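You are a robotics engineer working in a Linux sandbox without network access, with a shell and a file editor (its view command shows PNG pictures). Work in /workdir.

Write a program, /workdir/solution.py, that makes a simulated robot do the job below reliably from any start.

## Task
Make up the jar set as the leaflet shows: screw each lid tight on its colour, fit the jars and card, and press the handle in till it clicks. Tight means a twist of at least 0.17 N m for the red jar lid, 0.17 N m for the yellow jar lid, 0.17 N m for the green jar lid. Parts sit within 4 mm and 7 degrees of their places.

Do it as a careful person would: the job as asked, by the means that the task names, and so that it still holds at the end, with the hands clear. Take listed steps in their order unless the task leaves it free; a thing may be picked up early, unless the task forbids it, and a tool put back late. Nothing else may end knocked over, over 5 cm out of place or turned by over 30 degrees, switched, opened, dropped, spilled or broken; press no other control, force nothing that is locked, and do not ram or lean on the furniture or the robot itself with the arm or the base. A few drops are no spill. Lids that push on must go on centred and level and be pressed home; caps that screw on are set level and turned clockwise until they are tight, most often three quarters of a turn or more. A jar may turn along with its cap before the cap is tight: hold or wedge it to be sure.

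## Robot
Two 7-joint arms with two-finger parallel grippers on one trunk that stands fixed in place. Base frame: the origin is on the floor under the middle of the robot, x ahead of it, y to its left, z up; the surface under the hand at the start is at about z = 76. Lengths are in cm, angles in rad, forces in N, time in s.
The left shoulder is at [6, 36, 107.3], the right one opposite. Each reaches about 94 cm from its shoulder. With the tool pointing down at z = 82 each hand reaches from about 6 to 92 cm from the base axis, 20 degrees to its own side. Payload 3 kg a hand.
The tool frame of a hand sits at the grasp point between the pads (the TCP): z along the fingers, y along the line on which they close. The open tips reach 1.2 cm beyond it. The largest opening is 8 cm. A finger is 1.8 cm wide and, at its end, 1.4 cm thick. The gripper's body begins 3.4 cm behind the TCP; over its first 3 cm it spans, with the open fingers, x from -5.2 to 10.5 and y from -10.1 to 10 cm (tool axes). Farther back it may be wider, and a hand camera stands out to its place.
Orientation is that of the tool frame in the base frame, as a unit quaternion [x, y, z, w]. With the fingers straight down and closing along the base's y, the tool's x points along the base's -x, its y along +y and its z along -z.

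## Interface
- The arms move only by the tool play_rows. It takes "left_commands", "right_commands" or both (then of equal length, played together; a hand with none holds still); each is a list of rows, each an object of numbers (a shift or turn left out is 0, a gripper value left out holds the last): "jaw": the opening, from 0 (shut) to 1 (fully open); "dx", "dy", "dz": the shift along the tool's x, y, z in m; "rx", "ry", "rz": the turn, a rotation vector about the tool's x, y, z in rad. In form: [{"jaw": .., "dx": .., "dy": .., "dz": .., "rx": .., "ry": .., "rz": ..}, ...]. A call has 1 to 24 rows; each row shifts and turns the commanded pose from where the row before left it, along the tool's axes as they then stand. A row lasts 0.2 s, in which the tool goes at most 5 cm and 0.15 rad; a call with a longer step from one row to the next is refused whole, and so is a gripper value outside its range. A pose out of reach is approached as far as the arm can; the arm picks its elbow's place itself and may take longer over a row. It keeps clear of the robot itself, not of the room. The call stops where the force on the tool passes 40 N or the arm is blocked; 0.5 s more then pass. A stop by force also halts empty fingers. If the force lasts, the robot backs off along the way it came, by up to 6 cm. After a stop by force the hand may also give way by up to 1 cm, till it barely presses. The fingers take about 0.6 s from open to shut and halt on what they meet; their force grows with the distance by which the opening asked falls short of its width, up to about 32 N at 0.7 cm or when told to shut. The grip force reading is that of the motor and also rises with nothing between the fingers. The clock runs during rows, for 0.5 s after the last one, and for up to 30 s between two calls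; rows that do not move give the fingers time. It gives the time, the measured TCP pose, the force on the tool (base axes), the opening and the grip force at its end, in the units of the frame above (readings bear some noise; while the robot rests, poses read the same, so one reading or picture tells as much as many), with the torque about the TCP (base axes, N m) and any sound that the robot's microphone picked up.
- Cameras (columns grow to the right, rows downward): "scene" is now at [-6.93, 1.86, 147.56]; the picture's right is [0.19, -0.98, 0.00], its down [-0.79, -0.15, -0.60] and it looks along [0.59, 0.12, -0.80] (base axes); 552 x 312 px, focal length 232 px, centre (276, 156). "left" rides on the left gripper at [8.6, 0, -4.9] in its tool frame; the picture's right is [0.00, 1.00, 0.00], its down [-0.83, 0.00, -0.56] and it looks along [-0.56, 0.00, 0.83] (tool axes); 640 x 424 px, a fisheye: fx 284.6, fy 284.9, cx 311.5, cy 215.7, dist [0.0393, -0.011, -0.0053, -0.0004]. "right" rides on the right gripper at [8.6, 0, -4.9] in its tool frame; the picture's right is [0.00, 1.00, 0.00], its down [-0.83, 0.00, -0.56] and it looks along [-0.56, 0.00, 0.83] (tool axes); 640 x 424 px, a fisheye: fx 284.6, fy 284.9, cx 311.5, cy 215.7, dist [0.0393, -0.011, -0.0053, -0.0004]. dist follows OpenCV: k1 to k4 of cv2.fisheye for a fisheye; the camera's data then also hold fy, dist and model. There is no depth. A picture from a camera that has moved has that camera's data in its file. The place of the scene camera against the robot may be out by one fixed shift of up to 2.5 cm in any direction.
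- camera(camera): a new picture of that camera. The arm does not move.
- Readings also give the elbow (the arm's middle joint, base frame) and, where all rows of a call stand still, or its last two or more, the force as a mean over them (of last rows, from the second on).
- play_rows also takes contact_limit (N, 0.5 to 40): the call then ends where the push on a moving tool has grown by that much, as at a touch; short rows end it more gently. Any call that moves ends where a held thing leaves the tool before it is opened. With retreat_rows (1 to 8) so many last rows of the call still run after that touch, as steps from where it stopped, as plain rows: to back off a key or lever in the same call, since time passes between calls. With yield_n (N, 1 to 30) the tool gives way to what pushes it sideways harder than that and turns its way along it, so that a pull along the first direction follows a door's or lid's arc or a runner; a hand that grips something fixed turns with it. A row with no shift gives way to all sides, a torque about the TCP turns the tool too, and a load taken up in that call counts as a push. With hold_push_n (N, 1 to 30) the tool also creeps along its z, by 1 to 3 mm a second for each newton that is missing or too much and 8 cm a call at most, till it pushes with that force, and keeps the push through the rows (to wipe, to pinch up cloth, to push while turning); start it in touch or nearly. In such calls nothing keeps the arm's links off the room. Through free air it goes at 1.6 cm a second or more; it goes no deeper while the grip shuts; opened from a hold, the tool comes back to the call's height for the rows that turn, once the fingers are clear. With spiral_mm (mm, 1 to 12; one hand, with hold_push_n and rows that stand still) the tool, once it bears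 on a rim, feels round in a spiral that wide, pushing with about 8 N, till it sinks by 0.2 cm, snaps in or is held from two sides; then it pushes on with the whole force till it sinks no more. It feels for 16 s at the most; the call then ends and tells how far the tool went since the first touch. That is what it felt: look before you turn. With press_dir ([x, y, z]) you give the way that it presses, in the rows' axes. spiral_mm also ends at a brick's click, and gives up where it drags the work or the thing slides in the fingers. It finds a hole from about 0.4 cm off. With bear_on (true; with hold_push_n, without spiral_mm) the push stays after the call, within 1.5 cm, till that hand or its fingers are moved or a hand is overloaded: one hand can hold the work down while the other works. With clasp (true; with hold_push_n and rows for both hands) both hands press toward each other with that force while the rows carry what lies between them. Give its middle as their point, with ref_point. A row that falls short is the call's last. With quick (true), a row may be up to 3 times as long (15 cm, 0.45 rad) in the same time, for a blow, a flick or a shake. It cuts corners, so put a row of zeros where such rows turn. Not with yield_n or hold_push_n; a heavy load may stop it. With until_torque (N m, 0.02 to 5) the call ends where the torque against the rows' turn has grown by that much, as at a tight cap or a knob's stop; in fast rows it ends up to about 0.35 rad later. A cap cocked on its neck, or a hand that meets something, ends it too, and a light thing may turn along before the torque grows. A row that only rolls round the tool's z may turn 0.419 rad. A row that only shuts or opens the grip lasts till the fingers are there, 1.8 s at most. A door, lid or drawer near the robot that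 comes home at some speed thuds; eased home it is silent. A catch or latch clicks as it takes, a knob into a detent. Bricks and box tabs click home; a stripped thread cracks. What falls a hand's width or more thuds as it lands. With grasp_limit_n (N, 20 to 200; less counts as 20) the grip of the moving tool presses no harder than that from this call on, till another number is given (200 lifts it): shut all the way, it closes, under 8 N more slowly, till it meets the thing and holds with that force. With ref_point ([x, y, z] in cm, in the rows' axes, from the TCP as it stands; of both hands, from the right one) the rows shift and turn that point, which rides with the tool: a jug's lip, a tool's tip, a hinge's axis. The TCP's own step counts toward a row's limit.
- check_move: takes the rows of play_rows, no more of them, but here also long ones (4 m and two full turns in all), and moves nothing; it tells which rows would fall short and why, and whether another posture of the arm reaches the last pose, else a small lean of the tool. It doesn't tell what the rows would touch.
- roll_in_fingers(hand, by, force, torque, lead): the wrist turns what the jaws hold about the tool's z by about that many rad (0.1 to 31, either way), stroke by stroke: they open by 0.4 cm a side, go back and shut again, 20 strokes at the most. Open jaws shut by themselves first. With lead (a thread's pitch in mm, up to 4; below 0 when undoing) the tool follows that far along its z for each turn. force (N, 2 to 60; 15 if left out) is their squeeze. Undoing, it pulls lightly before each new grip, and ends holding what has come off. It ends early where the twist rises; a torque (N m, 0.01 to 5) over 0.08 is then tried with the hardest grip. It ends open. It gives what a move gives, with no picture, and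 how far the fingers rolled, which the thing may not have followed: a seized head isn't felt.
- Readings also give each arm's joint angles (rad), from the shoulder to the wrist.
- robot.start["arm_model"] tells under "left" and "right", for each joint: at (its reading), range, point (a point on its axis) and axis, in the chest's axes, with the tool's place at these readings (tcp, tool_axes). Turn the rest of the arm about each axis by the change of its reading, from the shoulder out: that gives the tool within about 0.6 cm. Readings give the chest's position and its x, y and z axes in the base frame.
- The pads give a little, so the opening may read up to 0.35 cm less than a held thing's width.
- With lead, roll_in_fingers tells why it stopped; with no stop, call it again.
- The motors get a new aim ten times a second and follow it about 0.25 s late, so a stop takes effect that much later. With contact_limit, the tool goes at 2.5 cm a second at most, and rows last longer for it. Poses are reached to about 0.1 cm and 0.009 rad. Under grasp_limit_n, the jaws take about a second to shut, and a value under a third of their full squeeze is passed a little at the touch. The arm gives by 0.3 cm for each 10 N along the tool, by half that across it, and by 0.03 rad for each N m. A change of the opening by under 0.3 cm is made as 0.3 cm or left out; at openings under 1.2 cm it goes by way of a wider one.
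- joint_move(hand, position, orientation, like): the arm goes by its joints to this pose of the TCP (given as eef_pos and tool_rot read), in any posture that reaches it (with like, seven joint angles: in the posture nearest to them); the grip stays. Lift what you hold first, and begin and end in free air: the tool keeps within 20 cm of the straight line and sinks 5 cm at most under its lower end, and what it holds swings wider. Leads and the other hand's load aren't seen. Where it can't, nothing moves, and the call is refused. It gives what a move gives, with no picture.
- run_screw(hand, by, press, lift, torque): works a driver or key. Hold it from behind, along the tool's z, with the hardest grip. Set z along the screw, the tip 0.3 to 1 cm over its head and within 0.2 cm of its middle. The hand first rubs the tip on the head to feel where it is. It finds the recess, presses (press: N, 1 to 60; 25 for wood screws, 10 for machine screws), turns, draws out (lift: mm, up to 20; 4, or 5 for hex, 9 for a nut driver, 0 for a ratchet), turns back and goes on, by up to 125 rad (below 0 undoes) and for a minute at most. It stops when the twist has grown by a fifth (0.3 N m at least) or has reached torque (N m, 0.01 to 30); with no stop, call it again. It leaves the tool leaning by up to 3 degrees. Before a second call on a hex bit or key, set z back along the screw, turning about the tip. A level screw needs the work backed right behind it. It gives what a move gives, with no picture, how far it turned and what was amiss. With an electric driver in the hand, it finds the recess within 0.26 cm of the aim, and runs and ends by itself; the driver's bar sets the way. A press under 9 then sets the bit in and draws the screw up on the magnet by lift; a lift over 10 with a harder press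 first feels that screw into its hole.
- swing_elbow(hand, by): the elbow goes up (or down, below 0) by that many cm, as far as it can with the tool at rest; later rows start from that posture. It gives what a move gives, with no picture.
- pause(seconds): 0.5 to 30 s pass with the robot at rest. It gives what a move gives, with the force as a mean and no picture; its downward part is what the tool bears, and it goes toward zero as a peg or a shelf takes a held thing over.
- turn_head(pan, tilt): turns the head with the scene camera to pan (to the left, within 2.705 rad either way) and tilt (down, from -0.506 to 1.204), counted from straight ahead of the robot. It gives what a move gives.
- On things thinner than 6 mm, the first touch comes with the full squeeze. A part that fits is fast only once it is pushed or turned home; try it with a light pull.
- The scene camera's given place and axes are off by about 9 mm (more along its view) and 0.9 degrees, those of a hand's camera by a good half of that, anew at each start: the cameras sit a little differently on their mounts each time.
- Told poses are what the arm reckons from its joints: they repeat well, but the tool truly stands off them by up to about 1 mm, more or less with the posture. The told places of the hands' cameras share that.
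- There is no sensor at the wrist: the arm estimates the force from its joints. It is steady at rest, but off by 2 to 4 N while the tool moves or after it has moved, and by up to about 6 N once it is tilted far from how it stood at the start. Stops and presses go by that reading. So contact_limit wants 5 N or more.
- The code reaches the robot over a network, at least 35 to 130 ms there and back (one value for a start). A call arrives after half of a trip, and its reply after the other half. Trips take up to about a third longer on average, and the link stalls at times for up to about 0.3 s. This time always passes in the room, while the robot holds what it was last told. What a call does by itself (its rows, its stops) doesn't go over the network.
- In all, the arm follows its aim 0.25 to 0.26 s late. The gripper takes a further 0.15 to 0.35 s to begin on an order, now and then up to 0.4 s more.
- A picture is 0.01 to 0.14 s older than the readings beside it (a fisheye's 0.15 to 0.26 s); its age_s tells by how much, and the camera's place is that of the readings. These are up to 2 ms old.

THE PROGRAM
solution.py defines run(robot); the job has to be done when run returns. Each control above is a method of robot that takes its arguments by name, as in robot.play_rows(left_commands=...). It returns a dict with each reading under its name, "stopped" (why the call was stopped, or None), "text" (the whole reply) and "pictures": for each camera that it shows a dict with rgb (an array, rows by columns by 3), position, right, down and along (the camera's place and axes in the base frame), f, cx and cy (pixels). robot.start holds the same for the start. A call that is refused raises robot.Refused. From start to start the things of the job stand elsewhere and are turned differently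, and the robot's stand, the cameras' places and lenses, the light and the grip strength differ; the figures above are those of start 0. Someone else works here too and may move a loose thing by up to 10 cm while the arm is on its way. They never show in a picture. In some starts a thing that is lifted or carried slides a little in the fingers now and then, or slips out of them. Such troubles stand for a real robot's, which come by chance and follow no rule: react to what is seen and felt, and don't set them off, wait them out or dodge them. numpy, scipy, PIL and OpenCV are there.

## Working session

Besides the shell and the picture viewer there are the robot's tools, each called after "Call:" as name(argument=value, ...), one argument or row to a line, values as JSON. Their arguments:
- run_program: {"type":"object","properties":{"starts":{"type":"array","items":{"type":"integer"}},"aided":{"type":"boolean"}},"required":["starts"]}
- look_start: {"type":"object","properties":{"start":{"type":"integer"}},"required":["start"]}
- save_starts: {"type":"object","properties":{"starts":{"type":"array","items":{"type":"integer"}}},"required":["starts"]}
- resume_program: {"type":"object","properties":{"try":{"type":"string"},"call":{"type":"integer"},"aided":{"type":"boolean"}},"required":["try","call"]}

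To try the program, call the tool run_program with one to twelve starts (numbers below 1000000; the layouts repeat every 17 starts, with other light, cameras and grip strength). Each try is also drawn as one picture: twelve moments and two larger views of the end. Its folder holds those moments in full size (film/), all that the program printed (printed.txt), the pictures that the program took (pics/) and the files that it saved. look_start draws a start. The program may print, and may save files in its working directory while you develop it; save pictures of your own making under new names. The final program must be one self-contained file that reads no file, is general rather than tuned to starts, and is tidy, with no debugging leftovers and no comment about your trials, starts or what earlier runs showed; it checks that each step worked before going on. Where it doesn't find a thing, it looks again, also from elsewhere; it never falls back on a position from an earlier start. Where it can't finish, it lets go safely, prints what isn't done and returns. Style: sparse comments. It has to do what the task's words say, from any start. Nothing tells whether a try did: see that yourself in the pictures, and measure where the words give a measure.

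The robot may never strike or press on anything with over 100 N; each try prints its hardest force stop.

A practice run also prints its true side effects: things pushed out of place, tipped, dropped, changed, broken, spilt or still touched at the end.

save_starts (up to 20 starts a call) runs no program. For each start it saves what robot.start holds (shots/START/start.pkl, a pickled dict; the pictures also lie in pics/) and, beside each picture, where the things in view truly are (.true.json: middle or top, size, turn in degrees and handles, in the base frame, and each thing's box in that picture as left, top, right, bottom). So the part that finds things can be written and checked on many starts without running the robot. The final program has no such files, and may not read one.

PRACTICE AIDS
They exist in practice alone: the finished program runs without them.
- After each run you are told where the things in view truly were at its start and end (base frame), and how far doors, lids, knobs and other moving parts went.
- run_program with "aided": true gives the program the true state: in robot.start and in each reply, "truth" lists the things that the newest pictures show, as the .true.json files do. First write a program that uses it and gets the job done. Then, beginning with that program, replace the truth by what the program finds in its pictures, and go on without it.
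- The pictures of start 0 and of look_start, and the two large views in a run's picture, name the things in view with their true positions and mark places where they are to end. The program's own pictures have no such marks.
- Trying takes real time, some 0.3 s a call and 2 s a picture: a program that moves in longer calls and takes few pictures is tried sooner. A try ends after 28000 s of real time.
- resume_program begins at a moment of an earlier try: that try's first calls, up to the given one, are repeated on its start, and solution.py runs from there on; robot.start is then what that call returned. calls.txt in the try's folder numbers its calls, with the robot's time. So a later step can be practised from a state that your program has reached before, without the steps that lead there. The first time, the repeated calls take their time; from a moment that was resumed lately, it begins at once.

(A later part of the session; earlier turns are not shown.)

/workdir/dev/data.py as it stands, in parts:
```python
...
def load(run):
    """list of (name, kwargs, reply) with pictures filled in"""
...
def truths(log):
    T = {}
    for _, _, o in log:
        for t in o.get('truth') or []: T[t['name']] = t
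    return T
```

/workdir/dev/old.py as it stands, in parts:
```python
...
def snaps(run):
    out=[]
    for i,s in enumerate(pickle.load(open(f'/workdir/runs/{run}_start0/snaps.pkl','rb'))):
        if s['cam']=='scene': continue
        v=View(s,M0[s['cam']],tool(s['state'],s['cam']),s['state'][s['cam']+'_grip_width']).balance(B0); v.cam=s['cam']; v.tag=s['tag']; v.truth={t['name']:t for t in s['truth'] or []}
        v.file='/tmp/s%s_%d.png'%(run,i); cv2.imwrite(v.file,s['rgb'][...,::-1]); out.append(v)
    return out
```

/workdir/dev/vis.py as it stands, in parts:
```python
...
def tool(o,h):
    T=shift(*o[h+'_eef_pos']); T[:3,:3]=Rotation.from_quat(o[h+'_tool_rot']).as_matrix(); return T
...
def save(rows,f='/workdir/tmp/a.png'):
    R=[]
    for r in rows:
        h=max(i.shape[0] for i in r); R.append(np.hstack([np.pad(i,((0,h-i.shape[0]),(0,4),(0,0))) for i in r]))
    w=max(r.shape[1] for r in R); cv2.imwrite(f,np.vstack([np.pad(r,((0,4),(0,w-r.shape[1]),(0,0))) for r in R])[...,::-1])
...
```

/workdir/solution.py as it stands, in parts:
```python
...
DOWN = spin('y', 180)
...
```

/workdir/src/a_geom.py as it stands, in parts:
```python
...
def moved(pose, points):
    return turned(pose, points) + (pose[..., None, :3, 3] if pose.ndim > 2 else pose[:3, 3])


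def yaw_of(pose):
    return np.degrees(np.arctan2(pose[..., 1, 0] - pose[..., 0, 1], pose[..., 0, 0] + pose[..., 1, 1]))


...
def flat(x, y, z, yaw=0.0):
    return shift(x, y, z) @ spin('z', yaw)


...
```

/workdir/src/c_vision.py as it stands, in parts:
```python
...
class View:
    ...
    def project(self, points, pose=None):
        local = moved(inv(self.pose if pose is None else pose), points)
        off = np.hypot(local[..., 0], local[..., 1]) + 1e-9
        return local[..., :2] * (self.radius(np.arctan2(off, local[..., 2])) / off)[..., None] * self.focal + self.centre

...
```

```bash
cd /workdir; cat dev/gather.py dev/rec.py dev/data.py dev/vis.py dev/old.py; ls runs
```

```text
class Arm:
    def __init__(self, job, name):
        self.job, self.name = job, name
        self.side = 1 if name == 'left' else -1
        self.shoulder = np.array([6, 36 * self.side, 107.3])
    def pose(self):
        r = self.job.reading
        T = shift(*r[self.name + '_eef_pos']); T[:3, :3] = Rotation.from_quat(r[self.name + '_tool_rot']).as_matrix()
        return T
    def heading(self, pose):
        d = pose[..., :2, 3] - self.shoulder[:2]
        mid = np.degrees(np.arctan2(d[..., 1], d[..., 0])) - 45 * self.side
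        return mid + wrap(yaw_of(pose @ DOWN) - mid)
    def line(self, a, b, step=3.5):
        ya, yb = self.heading(a), self.heading(b)
        sa, sb = rotvec(spin('z', -ya) @ a @ DOWN), rotvec(spin('z', -yb) @ b @ DOWN)
        n = math.ceil(max(apart(a, b) / step, math.hypot(math.radians(yb - ya), np.linalg.norm(sb - sa)) / 0.13, 1))
        return [flat(*(a[:3, 3] + t * (b[:3, 3] - a[:3, 3])), ya + t * (yb - ya)) @ motion([0, 0, 0, *(sa + t * (sb - sa))]) @ DOWN for t in np.arange(1, n + 1) / n]
    def go(self, b):
        a = self.pose(); rows = []
        for p in self.line(a, b):
            d = inv(a) @ p; a = p
            rows.append(dict(zip(('dx', 'dy', 'dz', 'rx', 'ry', 'rz'), map(float, [*(d[:3, 3] / 100), *rotvec(d)]))))
        for i in range(0, len(rows), 24):
            self.job.reading = o = self.job.robot.play_rows(**{self.name + '_commands': rows[i:i + 24]})
            if o['stopped']: print('STOP', o['stopped'])
    def near(self, x, y, z, yaw, far=76):
        d = np.array([x, y]) - self.shoulder[:2]; d *= min(1, far / np.linalg.norm(d))
        return flat(*(self.shoulder[:2] + d), z, yaw) @ DOWN

class J: pass
def run(robot):
    j = J(); j.robot = robot; j.reading = robot.start
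    T = {t['name']: t for t in robot.start['truth']}
    bx, by = T['beige work board']['centre'][:2]
    L, R = Arm(j, 'left'), Arm(j, 'right')
    R.go(R.near(38, -42, 110, 0))
    for x, y, z, yaw in ((-4, 12, 102, 75), (-6, 20, 104, 0), (-4, 32, 101, -85), (-3, 24, 97, -160)):
        L.go(L.near(bx + x, by + y, z, yaw)); robot.camera(camera='left')
    L.go(L.near(38, 48, 110, 0))
    for x, y, z, yaw in ((-4, -4, 102, -60), (-6, -10, 104, 0), (-4, -20, 101, 90), (-3, -10, 97, 165)):
        R.go(R.near(bx + x, by + y, z, yaw)); robot.camera(camera='right')
    R.go(R.near(38, -42, 110, 0)); robot.camera(camera='scene')

import pickle as _pk
class Recorder:
    def __init__(s, robot):
        s._r = robot; s.Refused = robot.Refused; s.start = robot.start; s.log = [('start', {}, s.slim(robot.start))]; s.truth = {}
        s.note(robot.start)
    def note(s, o):
        for t in o.get('truth') or []: s.truth[t['name']] = t
    def slim(s, o):
        o = dict(o); o['pictures'] = {c: {k: v for k, v in p.items() if k != 'rgb'} for c, p in o.get('pictures', {}).items()}
        return o
    def __getattr__(s, name):
        f = getattr(s._r, name)
        def call(**kw):
            try: o = f(**kw)
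            except s.Refused as e:
                s.log.append((name, kw, {'refused': str(e), 'pictures': {}})); raise
            s.log.append((name, kw, s.slim(o))); s.note(o)
            return o
        return call
_run = run
REC = None
def run(robot):
    global REC
    REC = Recorder(robot)
    try: _run(REC)
    finally: _pk.dump(REC.log, open('log.pkl', 'wb'))
import sys, glob, os, pickle, json, numpy as np, cv2
def load(run):
    """list of (name, kwargs, reply) with pictures filled in"""
    d = run if os.path.isdir(run) else '/workdir/runs/' + run
    log = pickle.load(open(d + '/log.pkl', 'rb'))
    files = sorted((f for f in glob.glob(d + '/pics/*.png') if not os.path.basename(f).startswith('000_')), key=lambda f: int(os.path.basename(f).split('_')[0]))
    k = 0
    for name, kw, o in log:
        for c, p in o['pictures'].items():
            if name == 'start': f = d + f'/pics/000_{c}.png'
            else: f = files[k]; k += 1; assert c in f, (f, c)
            p['file'] = f
    return log
def pic(p):
    p = dict(p); p['rgb'] = cv2.imread(p['file'])[..., ::-1].copy(); return p
def surveys():
    return sorted(glob.glob('/workdir/runs/01[56]_start*'), key=lambda s: int(s.split('start')[1]))
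def truths(log):
    T = {}
    for _, _, o in log:
        for t in o.get('truth') or []: T[t['name']] = t
    return T
import sys, time; sys.path.insert(0,'/workdir/dev')
from data import *
for f in ('a_geom','b_shapes','c_vision'): exec(compile(open(f'/workdir/src/{f}.py').read(), f, 'exec'))
def tool(o,h):
    T=shift(*o[h+'_eef_pos']); T[:3,:3]=Rotation.from_quat(o[h+'_tool_rot']).as_matrix(); return T
def told(p):
    T=shift(*p['position']); T[:3,:3]=Rotation.from_matrix(np.stack([p[k] for k in ('right','down','along')],1)).as_matrix(); return T
def views_of(log, mounts=None):
    last=log[0][2]; out=[]
    for n,kw,o in log:
        if 'left_eef_pos' in o: last=o
        for c,p in o['pictures'].items():
            hand=() if c=='scene' else (told(p)@inv(told(log[0][2]['pictures'][c]))@tool(log[0][2],c),last[c+'_grip_width'])
            v=View(pic(p),np.eye(4) if not mounts or c not in mounts else mounts[c],*hand); v.cam=c; v.first=n=='start'; v.file=p['file']; out.append(v)
    return out
def vec(T): return np.r_[T[:3,3],np.degrees(rotvec(T))]
def draw(v,items,scale=3,crop=None,others=Solid(),pad=25,size=None):
    im=cv2.imread(v.file)[...,::-1]
    E=[(Edges(s,p,v,0.2,others),s,p) for s,p in items]
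    if crop:
        uv=v.project(np.vstack([moved(p,s.edges).reshape(-1,3) for s,p in items])); lo=np.clip(uv.min(0)-pad,0,[630,414]).astype(int); hi=np.clip(uv.max(0)+pad,lo+10,[640,424]).astype(int)
    else: lo=np.array([0,0]); hi=np.array(im.shape[1::-1])
    if size: scale=size/max(hi-lo)
    im=cv2.resize(im[lo[1]:hi[1],lo[0]:hi[0]],None,fx=scale,fy=scale,interpolation=cv2.INTER_CUBIC)
    for e,s,p in E:
        for a,b in moved(p,s.edges[e.index]):
            q=((v.project(np.array([a*.75+b*.25,a*.25+b*.75]))-lo+.5)*scale-.5)*16
            cv2.line(im,tuple(q[0].astype(int)),tuple(q[1].astype(int)),(0,255,255),1,cv2.LINE_AA,4)
    return im[::-1,::-1] if v.cam!='scene' else im
def save(rows,f='/workdir/tmp/a.png'):
    R=[]
    for r in rows:
        h=max(i.shape[0] for i in r); R.append(np.hstack([np.pad(i,((0,h-i.shape[0]),(0,4),(0,0))) for i in r]))
    w=max(r.shape[1] for r in R); cv2.imwrite(f,np.vstack([np.pad(r,((0,4),(0,w-r.shape[1]),(0,0))) for r in R])[...,::-1])
np.set_printoptions(precision=2,suppress=True,linewidth=170)
NAMES={'carrier':'wooden jar carrier','card':'whale card','handle':'carrying handle','block':'slotted block',**{c+' jar':c+' sweet jar' for c in COLOURS},**{c+' lid':c+' jar lid' for c in COLOURS}}
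def error(name,pose,T):
    t=T[NAMES[name]]; mid={'carrier':(0,-0.91,1.5),'card':(0,0,2.3),'handle':(0,0,6.4),'block':(0,0,.85)}.get(name,(0,0,3.65) if 'jar' in name else (0,0,.8))
    d=moved(pose,np.array(mid,float))-t['centre']; per=90 if 'jar' in name else 360 if name=='carrier' else 180
    return np.r_[d,0 if 'lid' in name else wrap(yaw_of(pose)-t['yaw'],per),tilt_of(pose)-t['tilt']]
from vis import *
CAL=pickle.load(open('/workdir/tmp/cals.pkl','rb')); M0=CAL['017_start0'][0]; B0=flat(50.3,7.9,76.9)
def snaps(run):
    out=[]
    for i,s in enumerate(pickle.load(open(f'/workdir/runs/{run}_start0/snaps.pkl','rb'))):
        if s['cam']=='scene': continue
        v=View(s,M0[s['cam']],tool(s['state'],s['cam']),s['state'][s['cam']+'_grip_width']).balance(B0); v.cam=s['cam']; v.tag=s['tag']; v.truth={t['name']:t for t in s['truth'] or []}
        v.file='/tmp/s%s_%d.png'%(run,i); cv2.imwrite(v.file,s['rgb'][...,::-1]); out.append(v)
    return out
002_start5
003_start0
004_start0
005_start0
006_start0
007_start0
008_start0
009_start0
010_start0
011_start0
012_start0
013_start0
014_start0
015_start1
015_start14
015_start5
016_start0
016_start10
016_start11
016_start12
016_start13
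016_start2
016_start3
016_start4
016_start6
016_start7
016_start8
016_start9
017_start0
```

```bash
cd /workdir; cat tmp/t1.py; echo ------; cat tmp/t4.py; echo -----; cat dev/rect.py; echo ----; cat dev/lay.py; python dev/lay.py | head -60
```

```text
import sys; sys.path.insert(0,'dev')
from vis import *
out={}; A=[]
for r in surveys()+['017_start0']:
    t0=time.time(); log=load(r); T=truths(log); V=views_of(log); B=T['beige work board']; C=T['wooden jar carrier']
    G=[[v for v in V if v.cam==c and not v.first] for c in('left','right')]
    if r[:3]=='017': G=[g[2::3] for g in G]
    b1=rough_board(G[0]+G[1]); t1=time.time()
    c1=flat(*C['centre'][:2],76.9,C['yaw'])@shift(0,1.02,0)
    Q=[seat_by_pads([v.balance(b1) for v in g]) for g in G]; b=fit(BOARD,b1,G[0]+G[1],reach=1.2,turn=2).pose
    M,q=calibrate(G,[(BOARD,b)]+([] if C['tilt'] else [(CARRIER,c1)])); A+=[vec(m) for m in M]
    b=fit(BOARD,b,G[0]+G[1],reach=.4,turn=1).pose
    e=lambda b: np.r_[b[:2,3]-B['centre'][:2],yaw_of(b)-B['yaw']-90]
    ec=lambda b: np.r_[b[:2,3]-c1[:2,3],wrap(yaw_of(b)-C['yaw'])]
    print(r[-2:],e(b),*[ec(fit(CARRIER,c1,g,reach=.3).pose) for g in G],np.array(Q+[q]),vec(M[0]),vec(M[1]))
    out[r]=(dict(left=M[0],right=M[1]),b)
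print(np.mean(A[::2],0),np.mean(A[1::2],0),np.std(A,0))
pickle.dump(out,open('tmp/cals.pkl','wb'))
------
import sys; sys.path.insert(0,'dev')
from vis import *
CAL=pickle.load(open('tmp/cals.pkl','rb')); E={}; OUT={}
for r in surveys():
    log=load(r); T=truths(log); M,b=CAL[r]; V=[v.balance(b) for v in views_of(log,M) if not v.first and v.cam!='scene']
    spots=moved(b,grid(np.arange(-22,16),np.arange(-44,55),(0,))); t0=time.time()
    jobs=[('carrier',CARRIER,attitudes(360,10)),('handle',HANDLE,attitudes(180,10)),('block',BLOCK,attitudes(180,15))]
    jobs+=[(c+' jar',JARS[c],np.concatenate([attitudes(90,10),attitudes(360,15,shift(z=JAR_HALF)@spin('x',90)@shift(z=-3.65))])) for c in COLOURS]+[(c+' lid',LIDS[c],attitudes(1,1)) for c in COLOURS]
    others=Solid(); OUT[r]={}
    for n,s,a in jobs:
        F=find(s,V,b,spots if n!='block' else spots[np.hypot(*(spots-moved(b,np.array([9.5,-21,0])))[:,:2].T)<8],a,others)
        if not F: print(r[-2:],n,'NOT FOUND'); continue
        e=error(n,F.pose,T); E.setdefault(n.split()[-1],[]).append(np.r_[e,F.share,F.looks,F.count]); others+=s.bulk.at(F.pose); OUT[r][n]=F.pose
        if np.abs(e[:3]).max()>.3 or abs(e[3])>2 or abs(e[4])>2.5: print(r[-2:],n,e,'%.2f %.2f'%(F.share,F.looks),F.count,T[NAMES[n]]['tilt'])
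print('time',time.time()-t0)
for k,a in E.items(): a=np.array(a); print(k,'med',np.median(a,0),'mad',np.median(np.abs(a[:,:5]),0),'min',a[:,5:].min(0))
pickle.dump(OUT,open('tmp/found.pkl','wb'))
-----
import sys; sys.path.insert(0,'/workdir/dev'); sys.path.insert(0,'/workdir/src')
from camlib import *
from a_geom import *
def rect(v,T,ax,off,ur,vr,res=0.015,gain=1.3):
    us=np.arange(ur[0],ur[1],res); vs=np.arange(vr[1],vr[0],-res)
    L=np.zeros((len(vs),len(us),3)); L[...,ax[0]]=us[None]; L[...,ax[1]]=vs[:,None]; L[...,3-ax[0]-ax[1]]=off
    uv=v.project(moved(T,L)).astype(np.float32)
    im=cv2.remap(v.rgb,uv[...,0],uv[...,1],cv2.INTER_CUBIC); im=np.clip(im*gain,0,255).astype(np.uint8)
    for u in np.arange(np.ceil(ur[0]*2),ur[1]*2)/2:
        for w in np.arange(np.ceil(vr[0]*2),vr[1]*2)/2:
            c=int(round((u-ur[0])/res)); r=int(round((vr[1]-w)/res)); k=2 if u%1==0 and w%1==0 else 1
            im[max(r-k+1,0):r+k,max(c-k+1,0):c+k]=(0,0,255)
        if u%1==0: cv2.putText(im,'%d'%u,(c-5,12),0,0.45,(0,0,255))
    for w in np.arange(np.ceil(vr[0]),vr[1]): cv2.putText(im,'%d'%w,(0,int((vr[1]-w)/res)+4),0,0.45,(0,0,255))
    return im
def save(rows,f='/workdir/tmp/a.png'):
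    R=[]
    for r in rows:
        h=max(i.shape[0] for i in r); R.append(np.hstack([np.pad(i,((0,h-i.shape[0]),(0,4),(0,0))) for i in r]))
    w=max(r.shape[1] for r in R); cv2.imwrite(f,np.vstack([np.pad(r,((0,4),(0,w-r.shape[1]),(0,0))) for r in R])[...,::-1])
----
import json
def load(s):
    T={}
    for c in('scene','left','right'):
        for t in json.load(open(f'/workdir/shots/{s}/pics/000_{c}.true.json'))['things']: T[t['name']]=t
    return T
if __name__=='__main__':
  for s in range(17):
    T=load(s)
    if s==0: print(T['red sweet jar'])
    def f(n):
        t=T.get(n)
        if not t: return '-'
        return '%.0f,%.0f'%tuple(t['centre'][:2])+('/%.0f'%t['yaw'] if 'lid' not in n else '')+('^%.0f'%t['tilt'] if t.get('tilt',0)>3 else '')
    print(s,'B',f('beige work board'),'C',f('wooden jar carrier'),'| J',*[f(c+' sweet jar') for c in('red','yellow','green')],'| L',*[f(c+' jar lid') for c in('red','yellow','green')], '| card',f('whale card'))
{'name': 'red sweet jar', 'centre': [52.3, 28.0, 80.5], 'size': [5.1, 5.1, 7.3], 'yaw': -107.0, 'tilt': 0, 'foot_top_z': [76.9, 84.2], 'box': [573, 126, 620, 176]}
0 B 50,8/-90 C 53,8/-90 | J 52,28/-107 43,1/119 36,40/-97 | L 52,-13 42,10 34,-6^14 | card 60,-13/-90
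1 B 70,11/-90 C 68,22/-179 | J 81,45/110 72,4/155 82,35/-31 | L 55,-13^16 58,-1 54,10^14 | card 80,-10/-90
2 B 66,9/-90 C 69,9/-90 | J 67,33/-155 53,28/-63 76,34/-63 | L 57,4 49,3^13 50,-15^17 | card 75,-12/-90
3 B 50,17/-90 C 46,18/167 | J 37,41/87 42,33/75 58,40/50 | L 34,1^17 56,29 47,-0 | card 59,-4/-90
4 B 65,16/-89 C 68,16/-89 | J 64,46/16 52,10/101 54,26/74 | L 53,-9 68,-2 59,-1 | card 75,-5/-89
5 B 70,16/-90 C 70,17/-5 | J 61,59/-156^90 63,29/36 77,34/-138 | L 60,5 69,0 54,-8^14 | card 80,-5/-90
6 B 55,13/-90 C 51,10/-11 | J 54,30/-97 64,35/125 61,50/-168 | L 46,-12 39,-2^14 52,-1 | card 65,-8/-90
7 B 56,6/-90 C 56,14/90 | J 53,41/-45 39,23/-117^13 43,35/-37 | L 56,-15 42,12 47,-1 | card 65,-15/-90
8 B 70,5/-90 C 73,5/-90 | J 70,38/18 76,26/175 64,17/-85 | L 57,-20 56,4 62,-8 | card 79,-16/-90
9 B 70,6/-91 C 73,6/-91 | J 59,13/8 59,39/-65 82,39/-157 | L 55,-2^15 65,-1 61,-13 | card 80,-15/-91
10 B 60,11/-90 C 61,6/-180 | J 69,29/-157 45,29/143^18 53,47/164 | L 48,-6 44,4^12 60,-12 | card 70,-10/-90
11 B 60,11/-90 C 66,20/66 | J 63,38/-166 65,48/6 48,25/165 | L 62,-2 53,2 45,-9^14 | card 70,-10/-90
12 B 55,3/-90 C 58,3/-90 | J 45,38/-172 60,22/63 42,30/81 | L 52,-21 42,-12 46,-2 | card 64,-18/-90
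13 B 60,6/-90 C 64,6/-90 | J 72,23/105 52,4/157 44,26/-77^16 | L 44,0^12 48,14 49,-8 | card 70,-15/-90
14 B 60,16/-90 C 46,19/89^12 | J 64,33/160 67,22/116 68,49/-69 | L 60,12 56,4 53,-6 | card 70,-5/-90
15 B 61,16/-90 C 61,15/24 | J 47,42/-132 56,32/39 66,52/-179 | L 53,-7 61,-4 45,-2^14 | card 70,-5/-90
16 B 66,12/-90 C 67,8/-175 | J 55,46/-81 74,46/55 67,49/-180 | L 49,2^12 59,18 54,-6 | card 75,-9/-90
```

```bash
cd /workdir; cat dev/exlib.py; cat dev/ex6.py; python - <<'E'
import sys; sys.path.insert(0,'dev')
from data import *
log=load('017_start0')
for t in truths(log).values(): print(t)
print(log[3][2]['text'][:1500])
print(log[0][2].keys())
E
```

```text
import numpy as np, math, pickle, time
import cv2
from scipy.spatial.transform import Rotation as Rot

def down(yaw_deg, tilt_deg=0, roll_deg=0):
    R = np.diag([-1., 1., -1.])
    return Rot.from_euler('z', yaw_deg, degrees=True).as_matrix() @ R @ Rot.from_euler('yx', [tilt_deg, roll_deg], degrees=True).as_matrix()

class Bot:
    def __init__(s, robot):
        s.r = robot; s.last = robot.start; s.n = 0; s.log = []
    def pose(s, h):
        return np.array(s.last[h + '_eef_pos'], float), Rot.from_quat(s.last[h + '_tool_rot']).as_matrix()
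    def call(s, name, **kw):
        o = getattr(s.r, name)(**kw)
        if 'left_eef_pos' in o: s.last = o
        return o
    def show(s, h, tag=''):
        o = s.last
        print(tag, 't', o['time_s'], h, o[h+'_eef_pos'], o[h+'_tool_rot'], 'F', o[h+'_contact_force'], 'T', o[h+'_ft_torque'], 'w', o[h+'_grip_width'], o[h+'_gripper_force'], 'stop', o['stopped'])
    def rows(s, p0, R0, p1, R1, step=3.0, turn=0.12):
        rv = Rot.from_matrix(R0.T @ R1).as_rotvec()
        n = max(1, int(math.ceil(max(np.linalg.norm(p1 - p0) / step, np.linalg.norm(rv) / turn))))
        out = []; R = R0
        for i in range(n):
            d = R.T @ (p1 - p0) / n / 100
            out.append(dict(dx=d[0], dy=d[1], dz=d[2], rx=rv[0]/n, ry=rv[1]/n, rz=rv[2]/n))
            R = R @ Rot.from_rotvec(rv / n).as_matrix()
        return [{k: float(v) for k, v in r.items()} for r in out]
    def go(s, h, p, R=None, step=3.0, turn=0.12, jaw=None, **kw):
        p0, R0 = s.pose(h)
        rows = s.rows(p0, R0, np.array(p, float), R0 if R is None else R, step, turn)
        if jaw is not None: rows[0]['jaw'] = jaw
        for i in range(0, len(rows), 24):
            o = s.call('play_rows', **{h + '_commands': rows[i:i+24]}, **kw)
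            if o['stopped']: print('STOPPED', o['stopped']); break
        return o
    def jaw(s, h, v, **kw):
        return s.call('play_rows', **{h + '_commands': [{'jaw': v}]}, **kw)
    def snap(s, cam, tag=''):
        o = s.call('camera', camera=cam)
        rec = dict(o['pictures'][cam]); rec['tag'] = tag; rec['cam'] = cam
        rec['state'] = {k: v for k, v in s.last.items() if k not in ('pictures', 'text', 'arm_model')}
        rec['truth'] = o.get('truth')
        s.log.append(rec)
        return rec
    def save(s):
        pickle.dump(s.log, open('snaps.pkl', 'wb'))
def truth(o):
    return {t['name']: t for t in o['truth']}
def extra(o):
    return [l for l in o['text'].split('\n') if not l.startswith(('left_', 'right_', 'time_s', 'chest', 'head', 'left joints', 'right joints'))]

def run(robot):
    b = Bot(robot)
    b.go('right', [48,-12,102], down(0))
    b.go('left', [48,24,108], down(-90))
    b.go('left', [48,9,108], down(-90,-56))
    b.show('left')
    for yaw in (0,45,90,135,180):
        b.go('right', [48,-12,102], down(yaw)); b.snap('left', 'yaw%d'%yaw)
    print(b.last['text'])
    b.go('right', [48,-12,102], down(90))
    b.go('right', [48,-10,105], down(90,-90)); b.snap('left','under')
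    b.jaw('right',0.0); b.snap('left','under'); b.snap('right','shut')
    for j in (0.25,0.5,0.75,1.0):
        b.jaw('right',j); b.snap('right','jaw')
    b.go('right', [48,-12,102], down(90))
    b.go('right', [48,-12,102], down(0))
    for rows in ([dict(dx=-0.1),dict(rz=1.0)], [dict(dx=-0.1),dict(dx=-0.35),dict(dx=0.3)], [dict(rz=1.5),dict(rz=1.5),dict(rz=1.0)], [dict(dy=0.25)]):
        o = robot.check_move(right_commands=rows)
        print({k:v for k,v in o.items() if k!='text'}); print(o['text'])
    b.save()
{'name': 'wooden jar carrier', 'centre': [53.3, 7.9, 78.4], 'size': [24.4, 8.5, 3.0], 'yaw': -90.0, 'tilt': 0, 'foot_top_z': [76.9, 79.9]}
{'name': 'red sweet jar', 'centre': [52.3, 28.0, 80.5], 'size': [5.1, 5.1, 7.3], 'yaw': -107.0, 'tilt': 0, 'foot_top_z': [76.9, 84.2]}
{'name': 'yellow sweet jar', 'centre': [42.7, 1.1, 80.5], 'size': [5.1, 5.1, 7.3], 'yaw': 119.0, 'tilt': 0, 'foot_top_z': [76.9, 84.2]}
{'name': 'green sweet jar', 'centre': [36.5, 39.6, 80.5], 'size': [5.1, 5.1, 7.3], 'yaw': -97.0, 'tilt': 0, 'foot_top_z': [76.9, 84.2]}
{'name': 'whale card', 'centre': [59.8, -13.1, 79.7], 'size': [6.0, 0.2, 4.6], 'yaw': -90.0, 'tilt': 0, 'foot_top_z': [77.4, 82.0]}
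{'name': 'red jar lid', 'centre': [52.0, -12.6, 77.7], 'size': [5.1, 5.0, 1.6], 'yaw': 91.0, 'tilt': 0, 'foot_top_z': [76.9, 78.5]}
{'name': 'yellow jar lid', 'centre': [41.6, 9.5, 77.7], 'size': [5.1, 5.0, 1.6], 'yaw': 118.0, 'tilt': 0, 'foot_top_z': [76.9, 78.5]}
{'name': 'green jar lid', 'centre': [34.5, -5.5, 77.4], 'size': [5.1, 5.0, 1.6], 'yaw': 179.0, 'tilt': 14, 'foot_top_z': [76.0, 78.8]}
{'name': 'carrying handle', 'centre': [51.3, -24.6, 83.8], 'size': [23.0, 1.8, 12.8], 'yaw': 0.0, 'tilt': 0, 'foot_top_z': [77.4, 90.2]}
{'name': 'gift with a red bow', 'centre': [76.0, 35.7, 85.9], 'size': [14.0, 18.1, 7.1], 'yaw': -89.0, 'tilt': 0, 'foot_top_z': [82.4, 89.5]}
{'name': 'handle holder', 'centre': [51.3, -24.6, 77.9], 'size': [25.0, 5.0, 2.1], 'yaw': 0.0, 'tilt': 0, 'foot_top_z': [76.9, 79.0]}
{'name': 'slotted block', 'centre': [59.8, -13.1, 77.7], 'size': [8.0, 4.0, 1.7], 'yaw': -90.0, 'tilt': 0, 'foot_top_z': [76.9, 78.6]}
{'name': 'beige work board', 'centre': [50.3, 7.9, 76.4], 'size': [74.0, 29.0, 0.9], 'yaw': -90.0, 'tilt': 0, 'foot_top_z': [76.0, 76.9]}
{'name': 'leaflet', 'centre': [76.5, -0.9, 89.3], 'size': [42.0, 19.3, 26.5], 'yaw': -89.0, 'tilt': 0, 'foot_top_z': [76.0, 102.5]}
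{'name': 'maroon gift', 'centre': [76.1, 35.9, 79.2], 'size': [14.0, 18.1, 6.4], 'yaw': -91.0, 'tilt': 0, 'foot_top_z': [76.0, 82.4]}
taken
dict_keys(['stopped', 'text', 'time_s', 'left_eef_pos', 'left_tool_rot', 'left_contact_force', 'left_ft_torque', 'left_grip_width', 'left_gripper_force', 'left_joint angles', 'left_elbow', 'right_eef_pos', 'right_tool_rot', 'right_contact_force', 'right_ft_torque', 'right_grip_width', 'right_gripper_force', 'right_joint angles', 'right_elbow', 'chest position', 'chest axes', 'head pan, tilt', 'truth', 'pictures', 'arm_model'])
```

View /workdir/start0/pics/000_scene.png

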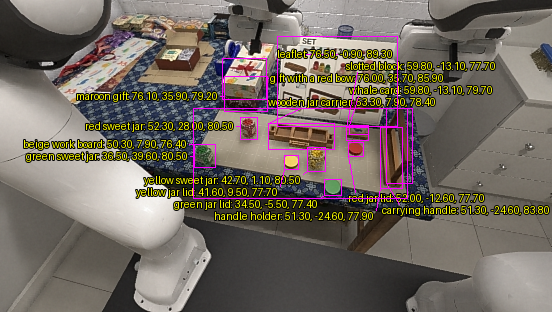

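```bash
cd /workdir; python - <<'E'
import sys; sys.path.insert(0,'dev')
from old import *
for r in ('004','013','005','006'):
    for i,v in enumerate(snaps(r)): print(r,i,v.cam,v.tag,v.tool[:3,3],round(yaw_of(v.tool@DOWN)),v.width)
E
cat dev/ex5.py
```

```text
004 0 left cal [ 48.05  44.9  102.03] 0 8.01
004 1 left cal [ 47.93  45.02 102.05] 70 8.01
004 2 left cal [ 47.98  45.05 102.09] 140 8.01
004 3 left cal [39.97 54.94 87.99] 140 8.01
004 4 left cal [45.02 60.02 83.97] 60 8.01
004 5 left cal [45.04 60.03 84.02] -30 8.01
004 6 left cal [45.05 54.97 94.98] -100 8.01
004 7 left cal [45.   54.96 94.94] 0 8.01
004 8 left cal [50.06 50.06 95.06] 0 8.01
004 9 left jar [53.52 31.9  87.96] -107 8.01
004 10 left jar [48.51 29.19 87.99] -17 8.01
004 11 left jar [51.18 24.26 87.98] 73 8.01
004 12 left jar [55.45 26.64 88.87] 157 8.01
004 13 left carrier [53.26 16.57 87.85] 90 8.01
004 14 left carrier [58.31 18.93 86.08] 0 8.01
004 15 left carrier [58.31  7.9  86.  ] 0 8.01
004 16 left carrier [58.3  -3.06 87.95] 0 8.01
004 17 left carrier [53.31 -0.74 95.08] -90 8.01
004 18 right r [ 45.01 -24.97 104.95] 0 8.01
004 19 right r [ 45.07  -5.06 100.  ] 60 8.01
004 20 right r [44.89  4.99 99.99] 0 8.01
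004 21 right r [45.05  0.02 96.09] -70 8.01
004 22 right r [47.95 -2.94 95.98] -111 8.01
004 23 right r [ 49.97 -15.    95.99] -90 8.01
004 24 right r [ 41.94 -10.07  88.04] -90 8.01
004 25 right r [50.07 -9.96 96.03] -90 8.01
004 26 right r [57.97 -8.   87.94] -90 8.01
004 27 right r [57.97 -9.98 96.04] -90 8.01
004 28 right r [ 56.58 -11.38  95.08] -131 8.01
004 29 right r [ 55.   -13.    93.99] -90 8.01
004 30 right r [ 54.98 -12.99  93.97] 0 8.01
004 31 right r [ 55.05 -24.64  95.04] 0 8.01
004 32 right r [ 39.99 -24.58  95.01] 0 8.01
013 0 right card [ 59.75 -13.02  88.12] -90 2.4
013 1 right cardheld [ 59.84 -13.06  82.2 ] -90 0.15
013 2 right hover [49.23  7.92 84.83] -90 0.15
013 3 right in [49.25  7.92 82.93] -90 0.15
013 4 right out [49.22  7.92 91.69] -90 0.72
013 5 right handle [ 51.25 -24.56  97.08] 0 4.77
013 6 right handleheld [ 51.28 -24.56  89.71] 0 1.74
013 7 right lifted [ 51.29 -24.62 100.02] 0 1.74
013 8 right hover [54.31  7.94 93.2 ] 90 1.74
013 9 right in [54.31  7.93 90.25] 90 1.74
013 10 right end [54.26  7.94 97.18] 90 0.0
005 0 left pre [52.35 27.97 81.89] 73 8.01
005 1 left held [52.35 27.97 81.89] 73 5.07
005 2 left lift [52.32 27.99 86.94] 73 0.0
005 3 left hover [54.26 14.55 85.96] 90 0.0
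005 4 left in [54.34 14.57 82.01] 90 0.0
005 5 left after [54.16 14.51 90.97] 90 7.17
005 6 left lid [ 52.02 -12.65  86.08] -90 7.98
005 7 left lidheld [ 52.1  -12.69  78.57] -90 4.92
005 8 left lidhover [54.27 14.49 87.5 ] 135 4.92
005 9 left lidon [54.3  14.49 84.06] 135 4.89
005 10 left end [54.24 14.47 88.38] 108 1.86
006 0 left hover [54.36 14.52 86.04] 90 5.07
006 1 left in [54.29 14.48 82.77] 90 5.07
006 2 left after [54.22 14.5  90.92] 90 7.17
006 3 left lidhover [54.24 14.64 87.44] -45 4.92
006 4 left lidon [54.32 14.5  85.93] -45 4.92
006 5 left end [54.23 14.5  92.65] -45 6.39
def run(robot):
    b = Bot(robot)
    T = truth(robot.start); h = 'right'
    def tr(*names):
        o = b.call('camera', camera=h); t = truth(o); T.update(t)
        for n in names: print('   TRUE', n, [t.get(n, {}).get(k) for k in ('centre', 'yaw', 'tilt', 'foot_top_z')])
    def snap(tag): b.call('pause', seconds=0.5); b.snap(h, tag)
    def st(tag):
        o = b.last; print(tag, o[h+'_eef_pos'], o[h+'_contact_force'], o[h+'_grip_width'], extra(o))
    b.go('left', [40, 50, 110], down(0))
    b.go(h, [44, -12, 100], down(0), jaw=0.0); b.go(h, [44, -10, 95], down(-90)); b.go(h, [44, -10, 79], down(-90)); b.go(h, [44, -10, 77.5], step=0.1, contact_limit=6); st('touch')
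    b.go(h, [44, -10, 92], down(-90))
    cx, cy, _ = T['wooden jar carrier']['centre']
    kx, ky, _ = T['whale card']['centre']
    for k in range(3):
        b.go(h, [kx, ky, 88], down(-90), jaw=0.3); snap('card'); b.go(h, [kx, ky, 82.2], down(-90), step=1); b.jaw(h, 0.0); st('grip'); snap('cardheld')
        o = b.go(h, [kx, ky, 88], step=1); st('lift'); tr('whale card')
        if not o['stopped']: break
    sx = cx - 3.41; t = math.radians(8)
    def at(z): return [sx - 4.8 * math.sin(t), cy + 0.05, z + 4.8 * math.cos(t)]
    R = Rot.from_euler('y', -8, degrees=True).as_matrix() @ down(-90)
    b.go(h, at(86), R); b.go(h, at(80), R); b.go(h, at(80), R); snap('hover'); tr('whale card')
    b.go(h, at(78.2), R, step=0.2, contact_limit=6); st('in'); tr('whale card', 'wooden jar carrier'); snap('in')
    b.jaw(h, 0.1); tr('whale card'); b.go(h, at(87), R); tr('whale card', 'wooden jar carrier'); snap('out')
    hx, hy, _ = T['carrying handle']['centre']
    for k in range(3):
        b.go(h, [hx, hy, 97], down(0), jaw=0.6); snap('handle'); b.go(h, [hx, hy, 89.7], down(0), step=1); b.jaw(h, 0.0); st('grip'); snap('handleheld')
        o = b.go(h, [hx, hy, 100], step=1); st('lift'); tr('carrying handle'); snap('lifted')
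        if not o['stopped']: break
    b.go(h, [cx + 1.02, cy + 0.05, 100], down(90)); b.go(h, [cx + 1.02, cy + 0.05, 93.2], down(90)); b.go(h, [cx + 1.02, cy + 0.05, 93.2], down(90)); snap('hover'); tr('carrying handle')
    b.go(h, [cx + 1.02, cy + 0.05, 89.5], down(90), step=0.2, contact_limit=6); st('in'); tr('carrying handle', 'wooden jar carrier'); snap('in')
    b.jaw(h, 0.5); tr('carrying handle'); p = b.pose(h)[0]
    b.go(h, p + [0, 0, 3.5]); b.jaw(h, 0.0); b.go(h, p, step=0.2, contact_limit=6); st('touch')
    for k in range(12):
        o = b.call('play_rows', right_commands=[dict(dz=0.001)] * 1); st('press')
        if o['stopped']: break
    tr('carrying handle'); b.go(h, p + [0, 0, 8]); tr('carrying handle'); snap('end')
    b.save()
```

```bash
cd /workdir; cat > tmp/m1.py <<'E'
import sys; sys.path.insert(0,'dev')
from old import *
def rect(v,T,ax,off,ur,vr,res=0.015,gain=1.3):
    us=np.arange(ur[0],ur[1],res); vs=np.arange(vr[1],vr[0],-res)
    L=np.zeros((len(vs),len(us),3)); L[...,ax[0]]=us[None]; L[...,ax[1]]=vs[:,None]; L[...,3-ax[0]-ax[1]]=off
    uv=v.project(moved(T,L.reshape(-1,3))).reshape(L.shape[:2]+(2,)).astype(np.float32)
    im=cv2.remap(v.rgb,uv[...,0],uv[...,1],cv2.INTER_CUBIC); im=np.clip(im*gain,0,255).astype(np.uint8)
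    for u in np.arange(np.ceil(ur[0]*2),ur[1]*2)/2:
        for w in np.arange(np.ceil(vr[0]*2),vr[1]*2)/2:
            c=int(round((u-ur[0])/res)); r=int(round((vr[1]-w)/res)); k=2 if u%1==0 and w%1==0 else 1
            im[max(r-k+1,0):r+k,max(c-k+1,0):c+k]=(0,0,255)
        if u%1==0: cv2.putText(im,'%d'%u,(c-5,12),0,0.45,(0,0,255))
    for w in np.arange(np.ceil(vr[0]),vr[1]): cv2.putText(im,'%d'%w,(0,int((vr[1]-w)/res)+4),0,0.45,(0,0,255))
    return im
if __name__=='__main__':
    V=snaps('004')
    save([[cv2.imread(V[i].file)[::-1,::-1,::-1] for i in r] for r in ((23,24),(30,32))])
E
python tmp/m1.py
```

```text
(no output)
```

View /workdir/tmp/a.png

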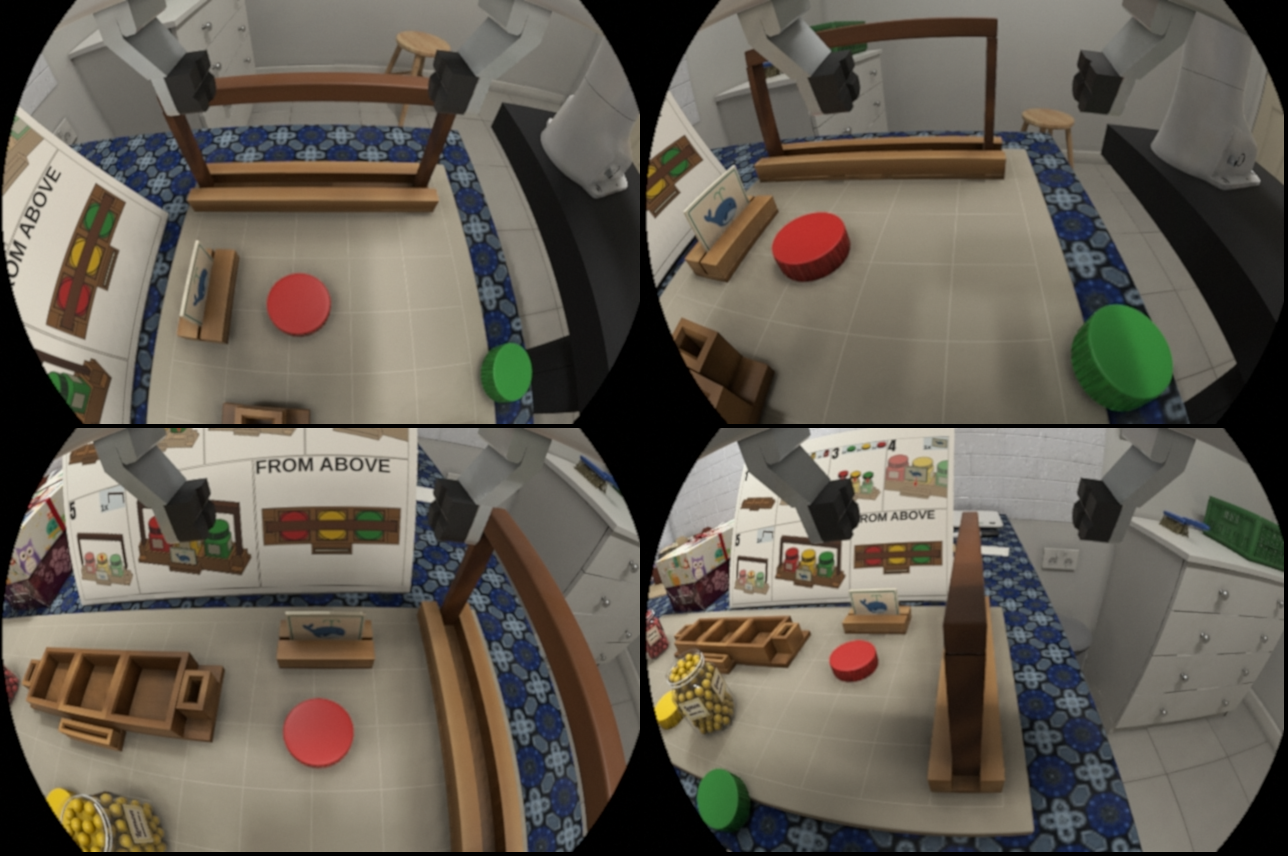

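```bash
cd /workdir; cat > tmp/m2.py <<'E'
exec(open('tmp/m1.py').read().split("if __name__")[0])
V=snaps('004'); H=flat(51.3,-24.6,77.4)
save([[rect(V[24],H,(0,2),0.9,(-13.5,-8),(-1,14),.025,2),rect(V[24],H,(0,2),0.9,(8,13.5),(-1,14),.025,2),rect(V[32],H,(1,2),-11.5,(-3,3),(-1,14),.025,2),rect(V[25],H,(0,2),0.9,(-13.5,-8),(-1,14),.025,2),rect(V[32],H,(1,2),-12.5,(-3,3),(-1,14),.025,2)]])
E
python tmp/m2.py
```

```text
(no output)
```

View /workdir/tmp/a.png

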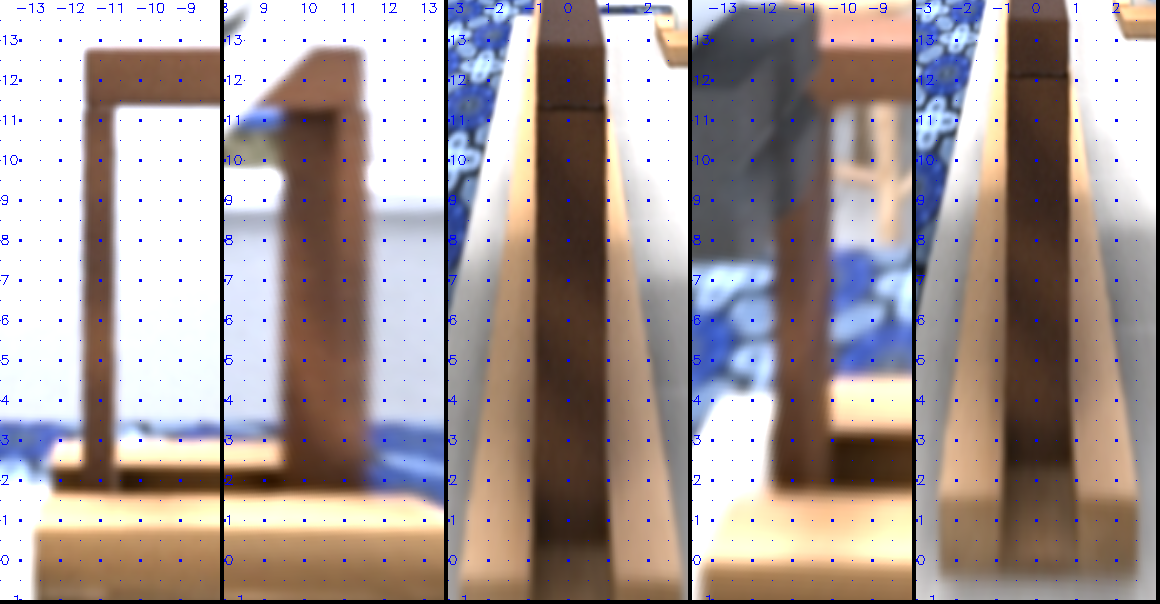

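```bash
cd /workdir; cut -c1-200 runs/013_start0/printed.txt | head -40; python - <<'E'
import sys; sys.path.insert(0,'dev')
from lay import load
import numpy as np
for s in range(17):
    T=load(s); b=np.array(T['beige work board']['centre'][:2])
    print(s,*['%s %s %s %s %s|'%(n[:9],np.round(t['centre'][:2]-b,1),t['size'][:2],t['yaw'],t['foot_top_z'][1]) for n,t in T.items() if 'gift' in n or 'leaf' in n],*['%s %s'%(np.round(t['centre'][:2]-b,1),t['yaw']) for n,t in T.items() if 'sweet' in n and t['centre'][0]-b[0]>6])
E
```

```text
STOPPED stopped in row 5 (right hand): the force on the tool changed by as much as was asked; the commanded pose now lies on the row's line, as far along as the tool got
touch [43.98, -9.86, 79.05] [0.6, 0.6, 1.7] 0.0 ["stopped in row 5 (right hand): the force on the tool changed by as much as was asked; the commanded pose now lies on the row's line, as far along as t
grip [59.84, -13.06, 82.2] [-0.1, -0.6, 0.9] 0.15 []
lift [59.84, -13.12, 88.01] [0.1, 1.2, -0.5] 0.15 []
   TRUE whale card [[59.8, -13.1, 85.5], -90.0, 0, [83.2, 87.8]]
   TRUE whale card [[49.6, 7.9, 82.3], -90.0, 8, [80.0, 84.6]]
STOPPED stopped in row 10 (right hand): the force on the tool changed by as much as was asked; the commanded pose now lies on the row's line, as far along as the tool got
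in [49.25, 7.92, 82.93] [0.6, 1.0, 1.3] 0.15 ["stopped in row 10 (right hand): the force on the tool changed by as much as was asked; the commanded pose now lies on the row's line, as far along as the
   TRUE whale card [[49.6, 7.9, 80.4], -90.0, 8, [78.1, 82.7]]
   TRUE wooden jar carrier [[53.3, 7.9, 78.4], -90.0, 0, [76.9, 79.9]]
   TRUE whale card [[49.7, 7.9, 80.0], -90.0, 4, [77.7, 82.3]]
   TRUE whale card [[49.7, 7.9, 80.0], -90.0, 4, [77.7, 82.3]]
   TRUE wooden jar carrier [[53.3, 7.9, 78.4], -90.0, 0, [76.9, 79.9]]
grip [51.28, -24.56, 89.71] [0.0, 0.0, 0.2] 1.74 []
lift [51.29, -24.61, 100.04] [0.3, -0.5, 0.0] 1.74 []
   TRUE carrying handle [[51.3, -24.7, 94.1], 0.0, 0, [87.7, 100.6]]
   TRUE carrying handle [[54.3, 8.0, 87.0], 90.0, 0, [80.6, 93.4]]
STOPPED stopped in row 18 (right hand): the force on the tool changed by as much as was asked; the commanded pose now lies on the row's line, as far along as the tool got
in [54.3, 7.91, 90.24] [0.8, 0.1, -1.9] 1.74 ['heard: snap', "stopped in row 18 (right hand): the force on the tool changed by as much as was asked; the commanded pose now lies on the row's line, as f
   TRUE carrying handle [[54.3, 7.9, 84.1], 90.0, 0, [77.7, 90.5]]
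   TRUE wooden jar carrier [[53.3, 7.9, 78.4], -90.0, 0, [76.9, 79.9]]
   TRUE carrying handle [[54.4, 8.0, 84.1], 90.0, 0, [77.7, 90.5]]
STOPPED stopped in row 14 (right hand): the force on the tool changed by as much as was asked; the commanded pose now lies on the row's line, as far along as the tool got
touch [54.32, 7.91, 91.75] [0.3, 0.3, 0.8] 0.0 ["stopped in row 14 (right hand): the force on the tool changed by as much as was asked; the commanded pose now lies on the row's line, as far along as t
press [54.32, 7.91, 91.75] [0.1, 0.1, 2.9] 0.0 []
press [54.32, 7.92, 91.75] [-0.2, -0.4, 5.2] 0.0 []
press [54.32, 7.92, 91.74] [-0.7, -1.0, 7.1] 0.0 []
press [54.32, 7.92, 91.74] [-1.0, -1.6, 9.3] 0.0 []
press [54.33, 7.93, 91.74] [-1.5, -2.2, 11.5] 0.0 []
press [54.33, 7.93, 91.74] [-1.9, -2.8, 13.6] 0.0 []
press [54.34, 7.94, 91.74] [-2.3, -3.3, 15.7] 0.0 []
press [54.33, 7.94, 91.74] [-0.4, -2.8, 17.3] 0.0 []
press [54.33, 7.95, 91.74] [-0.6, -3.2, 19.4] 0.0 []
press [54.34, 7.95, 91.74] [-0.9, -3.8, 21.3] 0.0 []
press [54.34, 7.96, 91.74] [-1.4, -4.3, 23.4] 0.0 []
press [54.34, 7.96, 91.74] [-1.7, -5.0, 25.5] 0.0 []
   TRUE carrying handle [[54.4, 8.0, 84.1], 90.0, 0, [77.7, 90.5]]
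   TRUE carrying handle [[54.4, 8.0, 84.1], 90.0, 0, [77.7, 90.5]]
0 gift with [25.7 27.8] [14.0, 18.1] -89.0 89.5| leaflet [26.2 -8.8] [42.0, 19.3] -89.0 102.5| maroon gi [25.8 28. ] [14.0, 18.1] -91.0 82.4|
1 [10.2 33.9] 110.0 [11.6 23.8] -31.0
2 gift with [25.4 31.4] [14.0, 18.1] -89.0 89.5| [10.9 24.5] -63.0
3 leaflet [26.5 -5.7] [42.0, 19.3] -89.0 102.5| gift with [26.2 28.3] [14.0, 18.1] -89.0 89.5| maroon gi [26.3 28.5] [14.0, 18.1] -90.0 82.4| [ 8.1 22.8] 50.0
4 gift with [26.  30.1] [14.0, 18.1] -89.0 89.5|
5 [ 6.4 18.2] -138.0
6 leaflet [27.2 -7.4] [42.0, 19.3] -91.0 102.5| gift with [25.7 27.5] [14.0, 18.1] -89.0 89.5| [ 9.1 22. ] 125.0
7 leaflet [26.6 -3.2] [42.0, 19.3] -92.0 102.5| gift with [25.5 29.7] [14.0, 18.1] -89.0 89.5|
8
9 [11.7 32.9] -157.0
10 gift with [25.5 29.7] [14.0, 18.1] -89.0 89.5| maroon gi [25.6 29.9] [14.0, 18.1] -91.0 82.4| leaflet [27. -5.] [42.0, 19.3] -90.0 102.5| [ 8.1 17.7] -157.0
11 leaflet [26.4 -7.1] [42.0, 19.3] -91.0 102.5|
12 leaflet [27.6 -0.5] [42.0, 19.3] -87.0 102.5| gift with [26.3 32.3] [14.0, 18.1] -89.0 89.5| maroon gi [26.4 32.5] [14.0, 18.1] -90.0 82.4| gift tag [ 42.3 -31.4] [10.0, 5.6] -99.0 76.1|
13 gift with [25.5 29.7] [14.0, 18.1] -89.0 89.5| leaflet [27. -5.] [42.0, 19.3] -90.0 102.5| maroon gi [25.6 29.9] [14.0, 18.1] -91.0 82.4| [11.7 16.8] 105.0
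14 gift with [25.5 29.7] [14.0, 18.1] -89.0 89.5| leaflet [27.5 -3.6] [42.0, 19.3] -91.0 102.5| maroon gi [25.6 29.9] [14.0, 18.1] -91.0 82.4| [6.1 6.4] 116.0 [ 7.3 32.8] -69.0
15 gift with [25.1 29.5] [14.0, 18.1] -89.0 89.5| maroon gi [25.2 29.7] [14.0, 18.1] -91.0 82.4| leaflet [26.3 -2.9] [42.0, 19.3] -91.0 102.5|
16 leaflet [26.  -7.7] [42.0, 19.3] -91.0 102.5| gift with [25.3 28.4] [14.0, 18.1] -89.0 89.5| [ 8.4 33.3] 55.0
```

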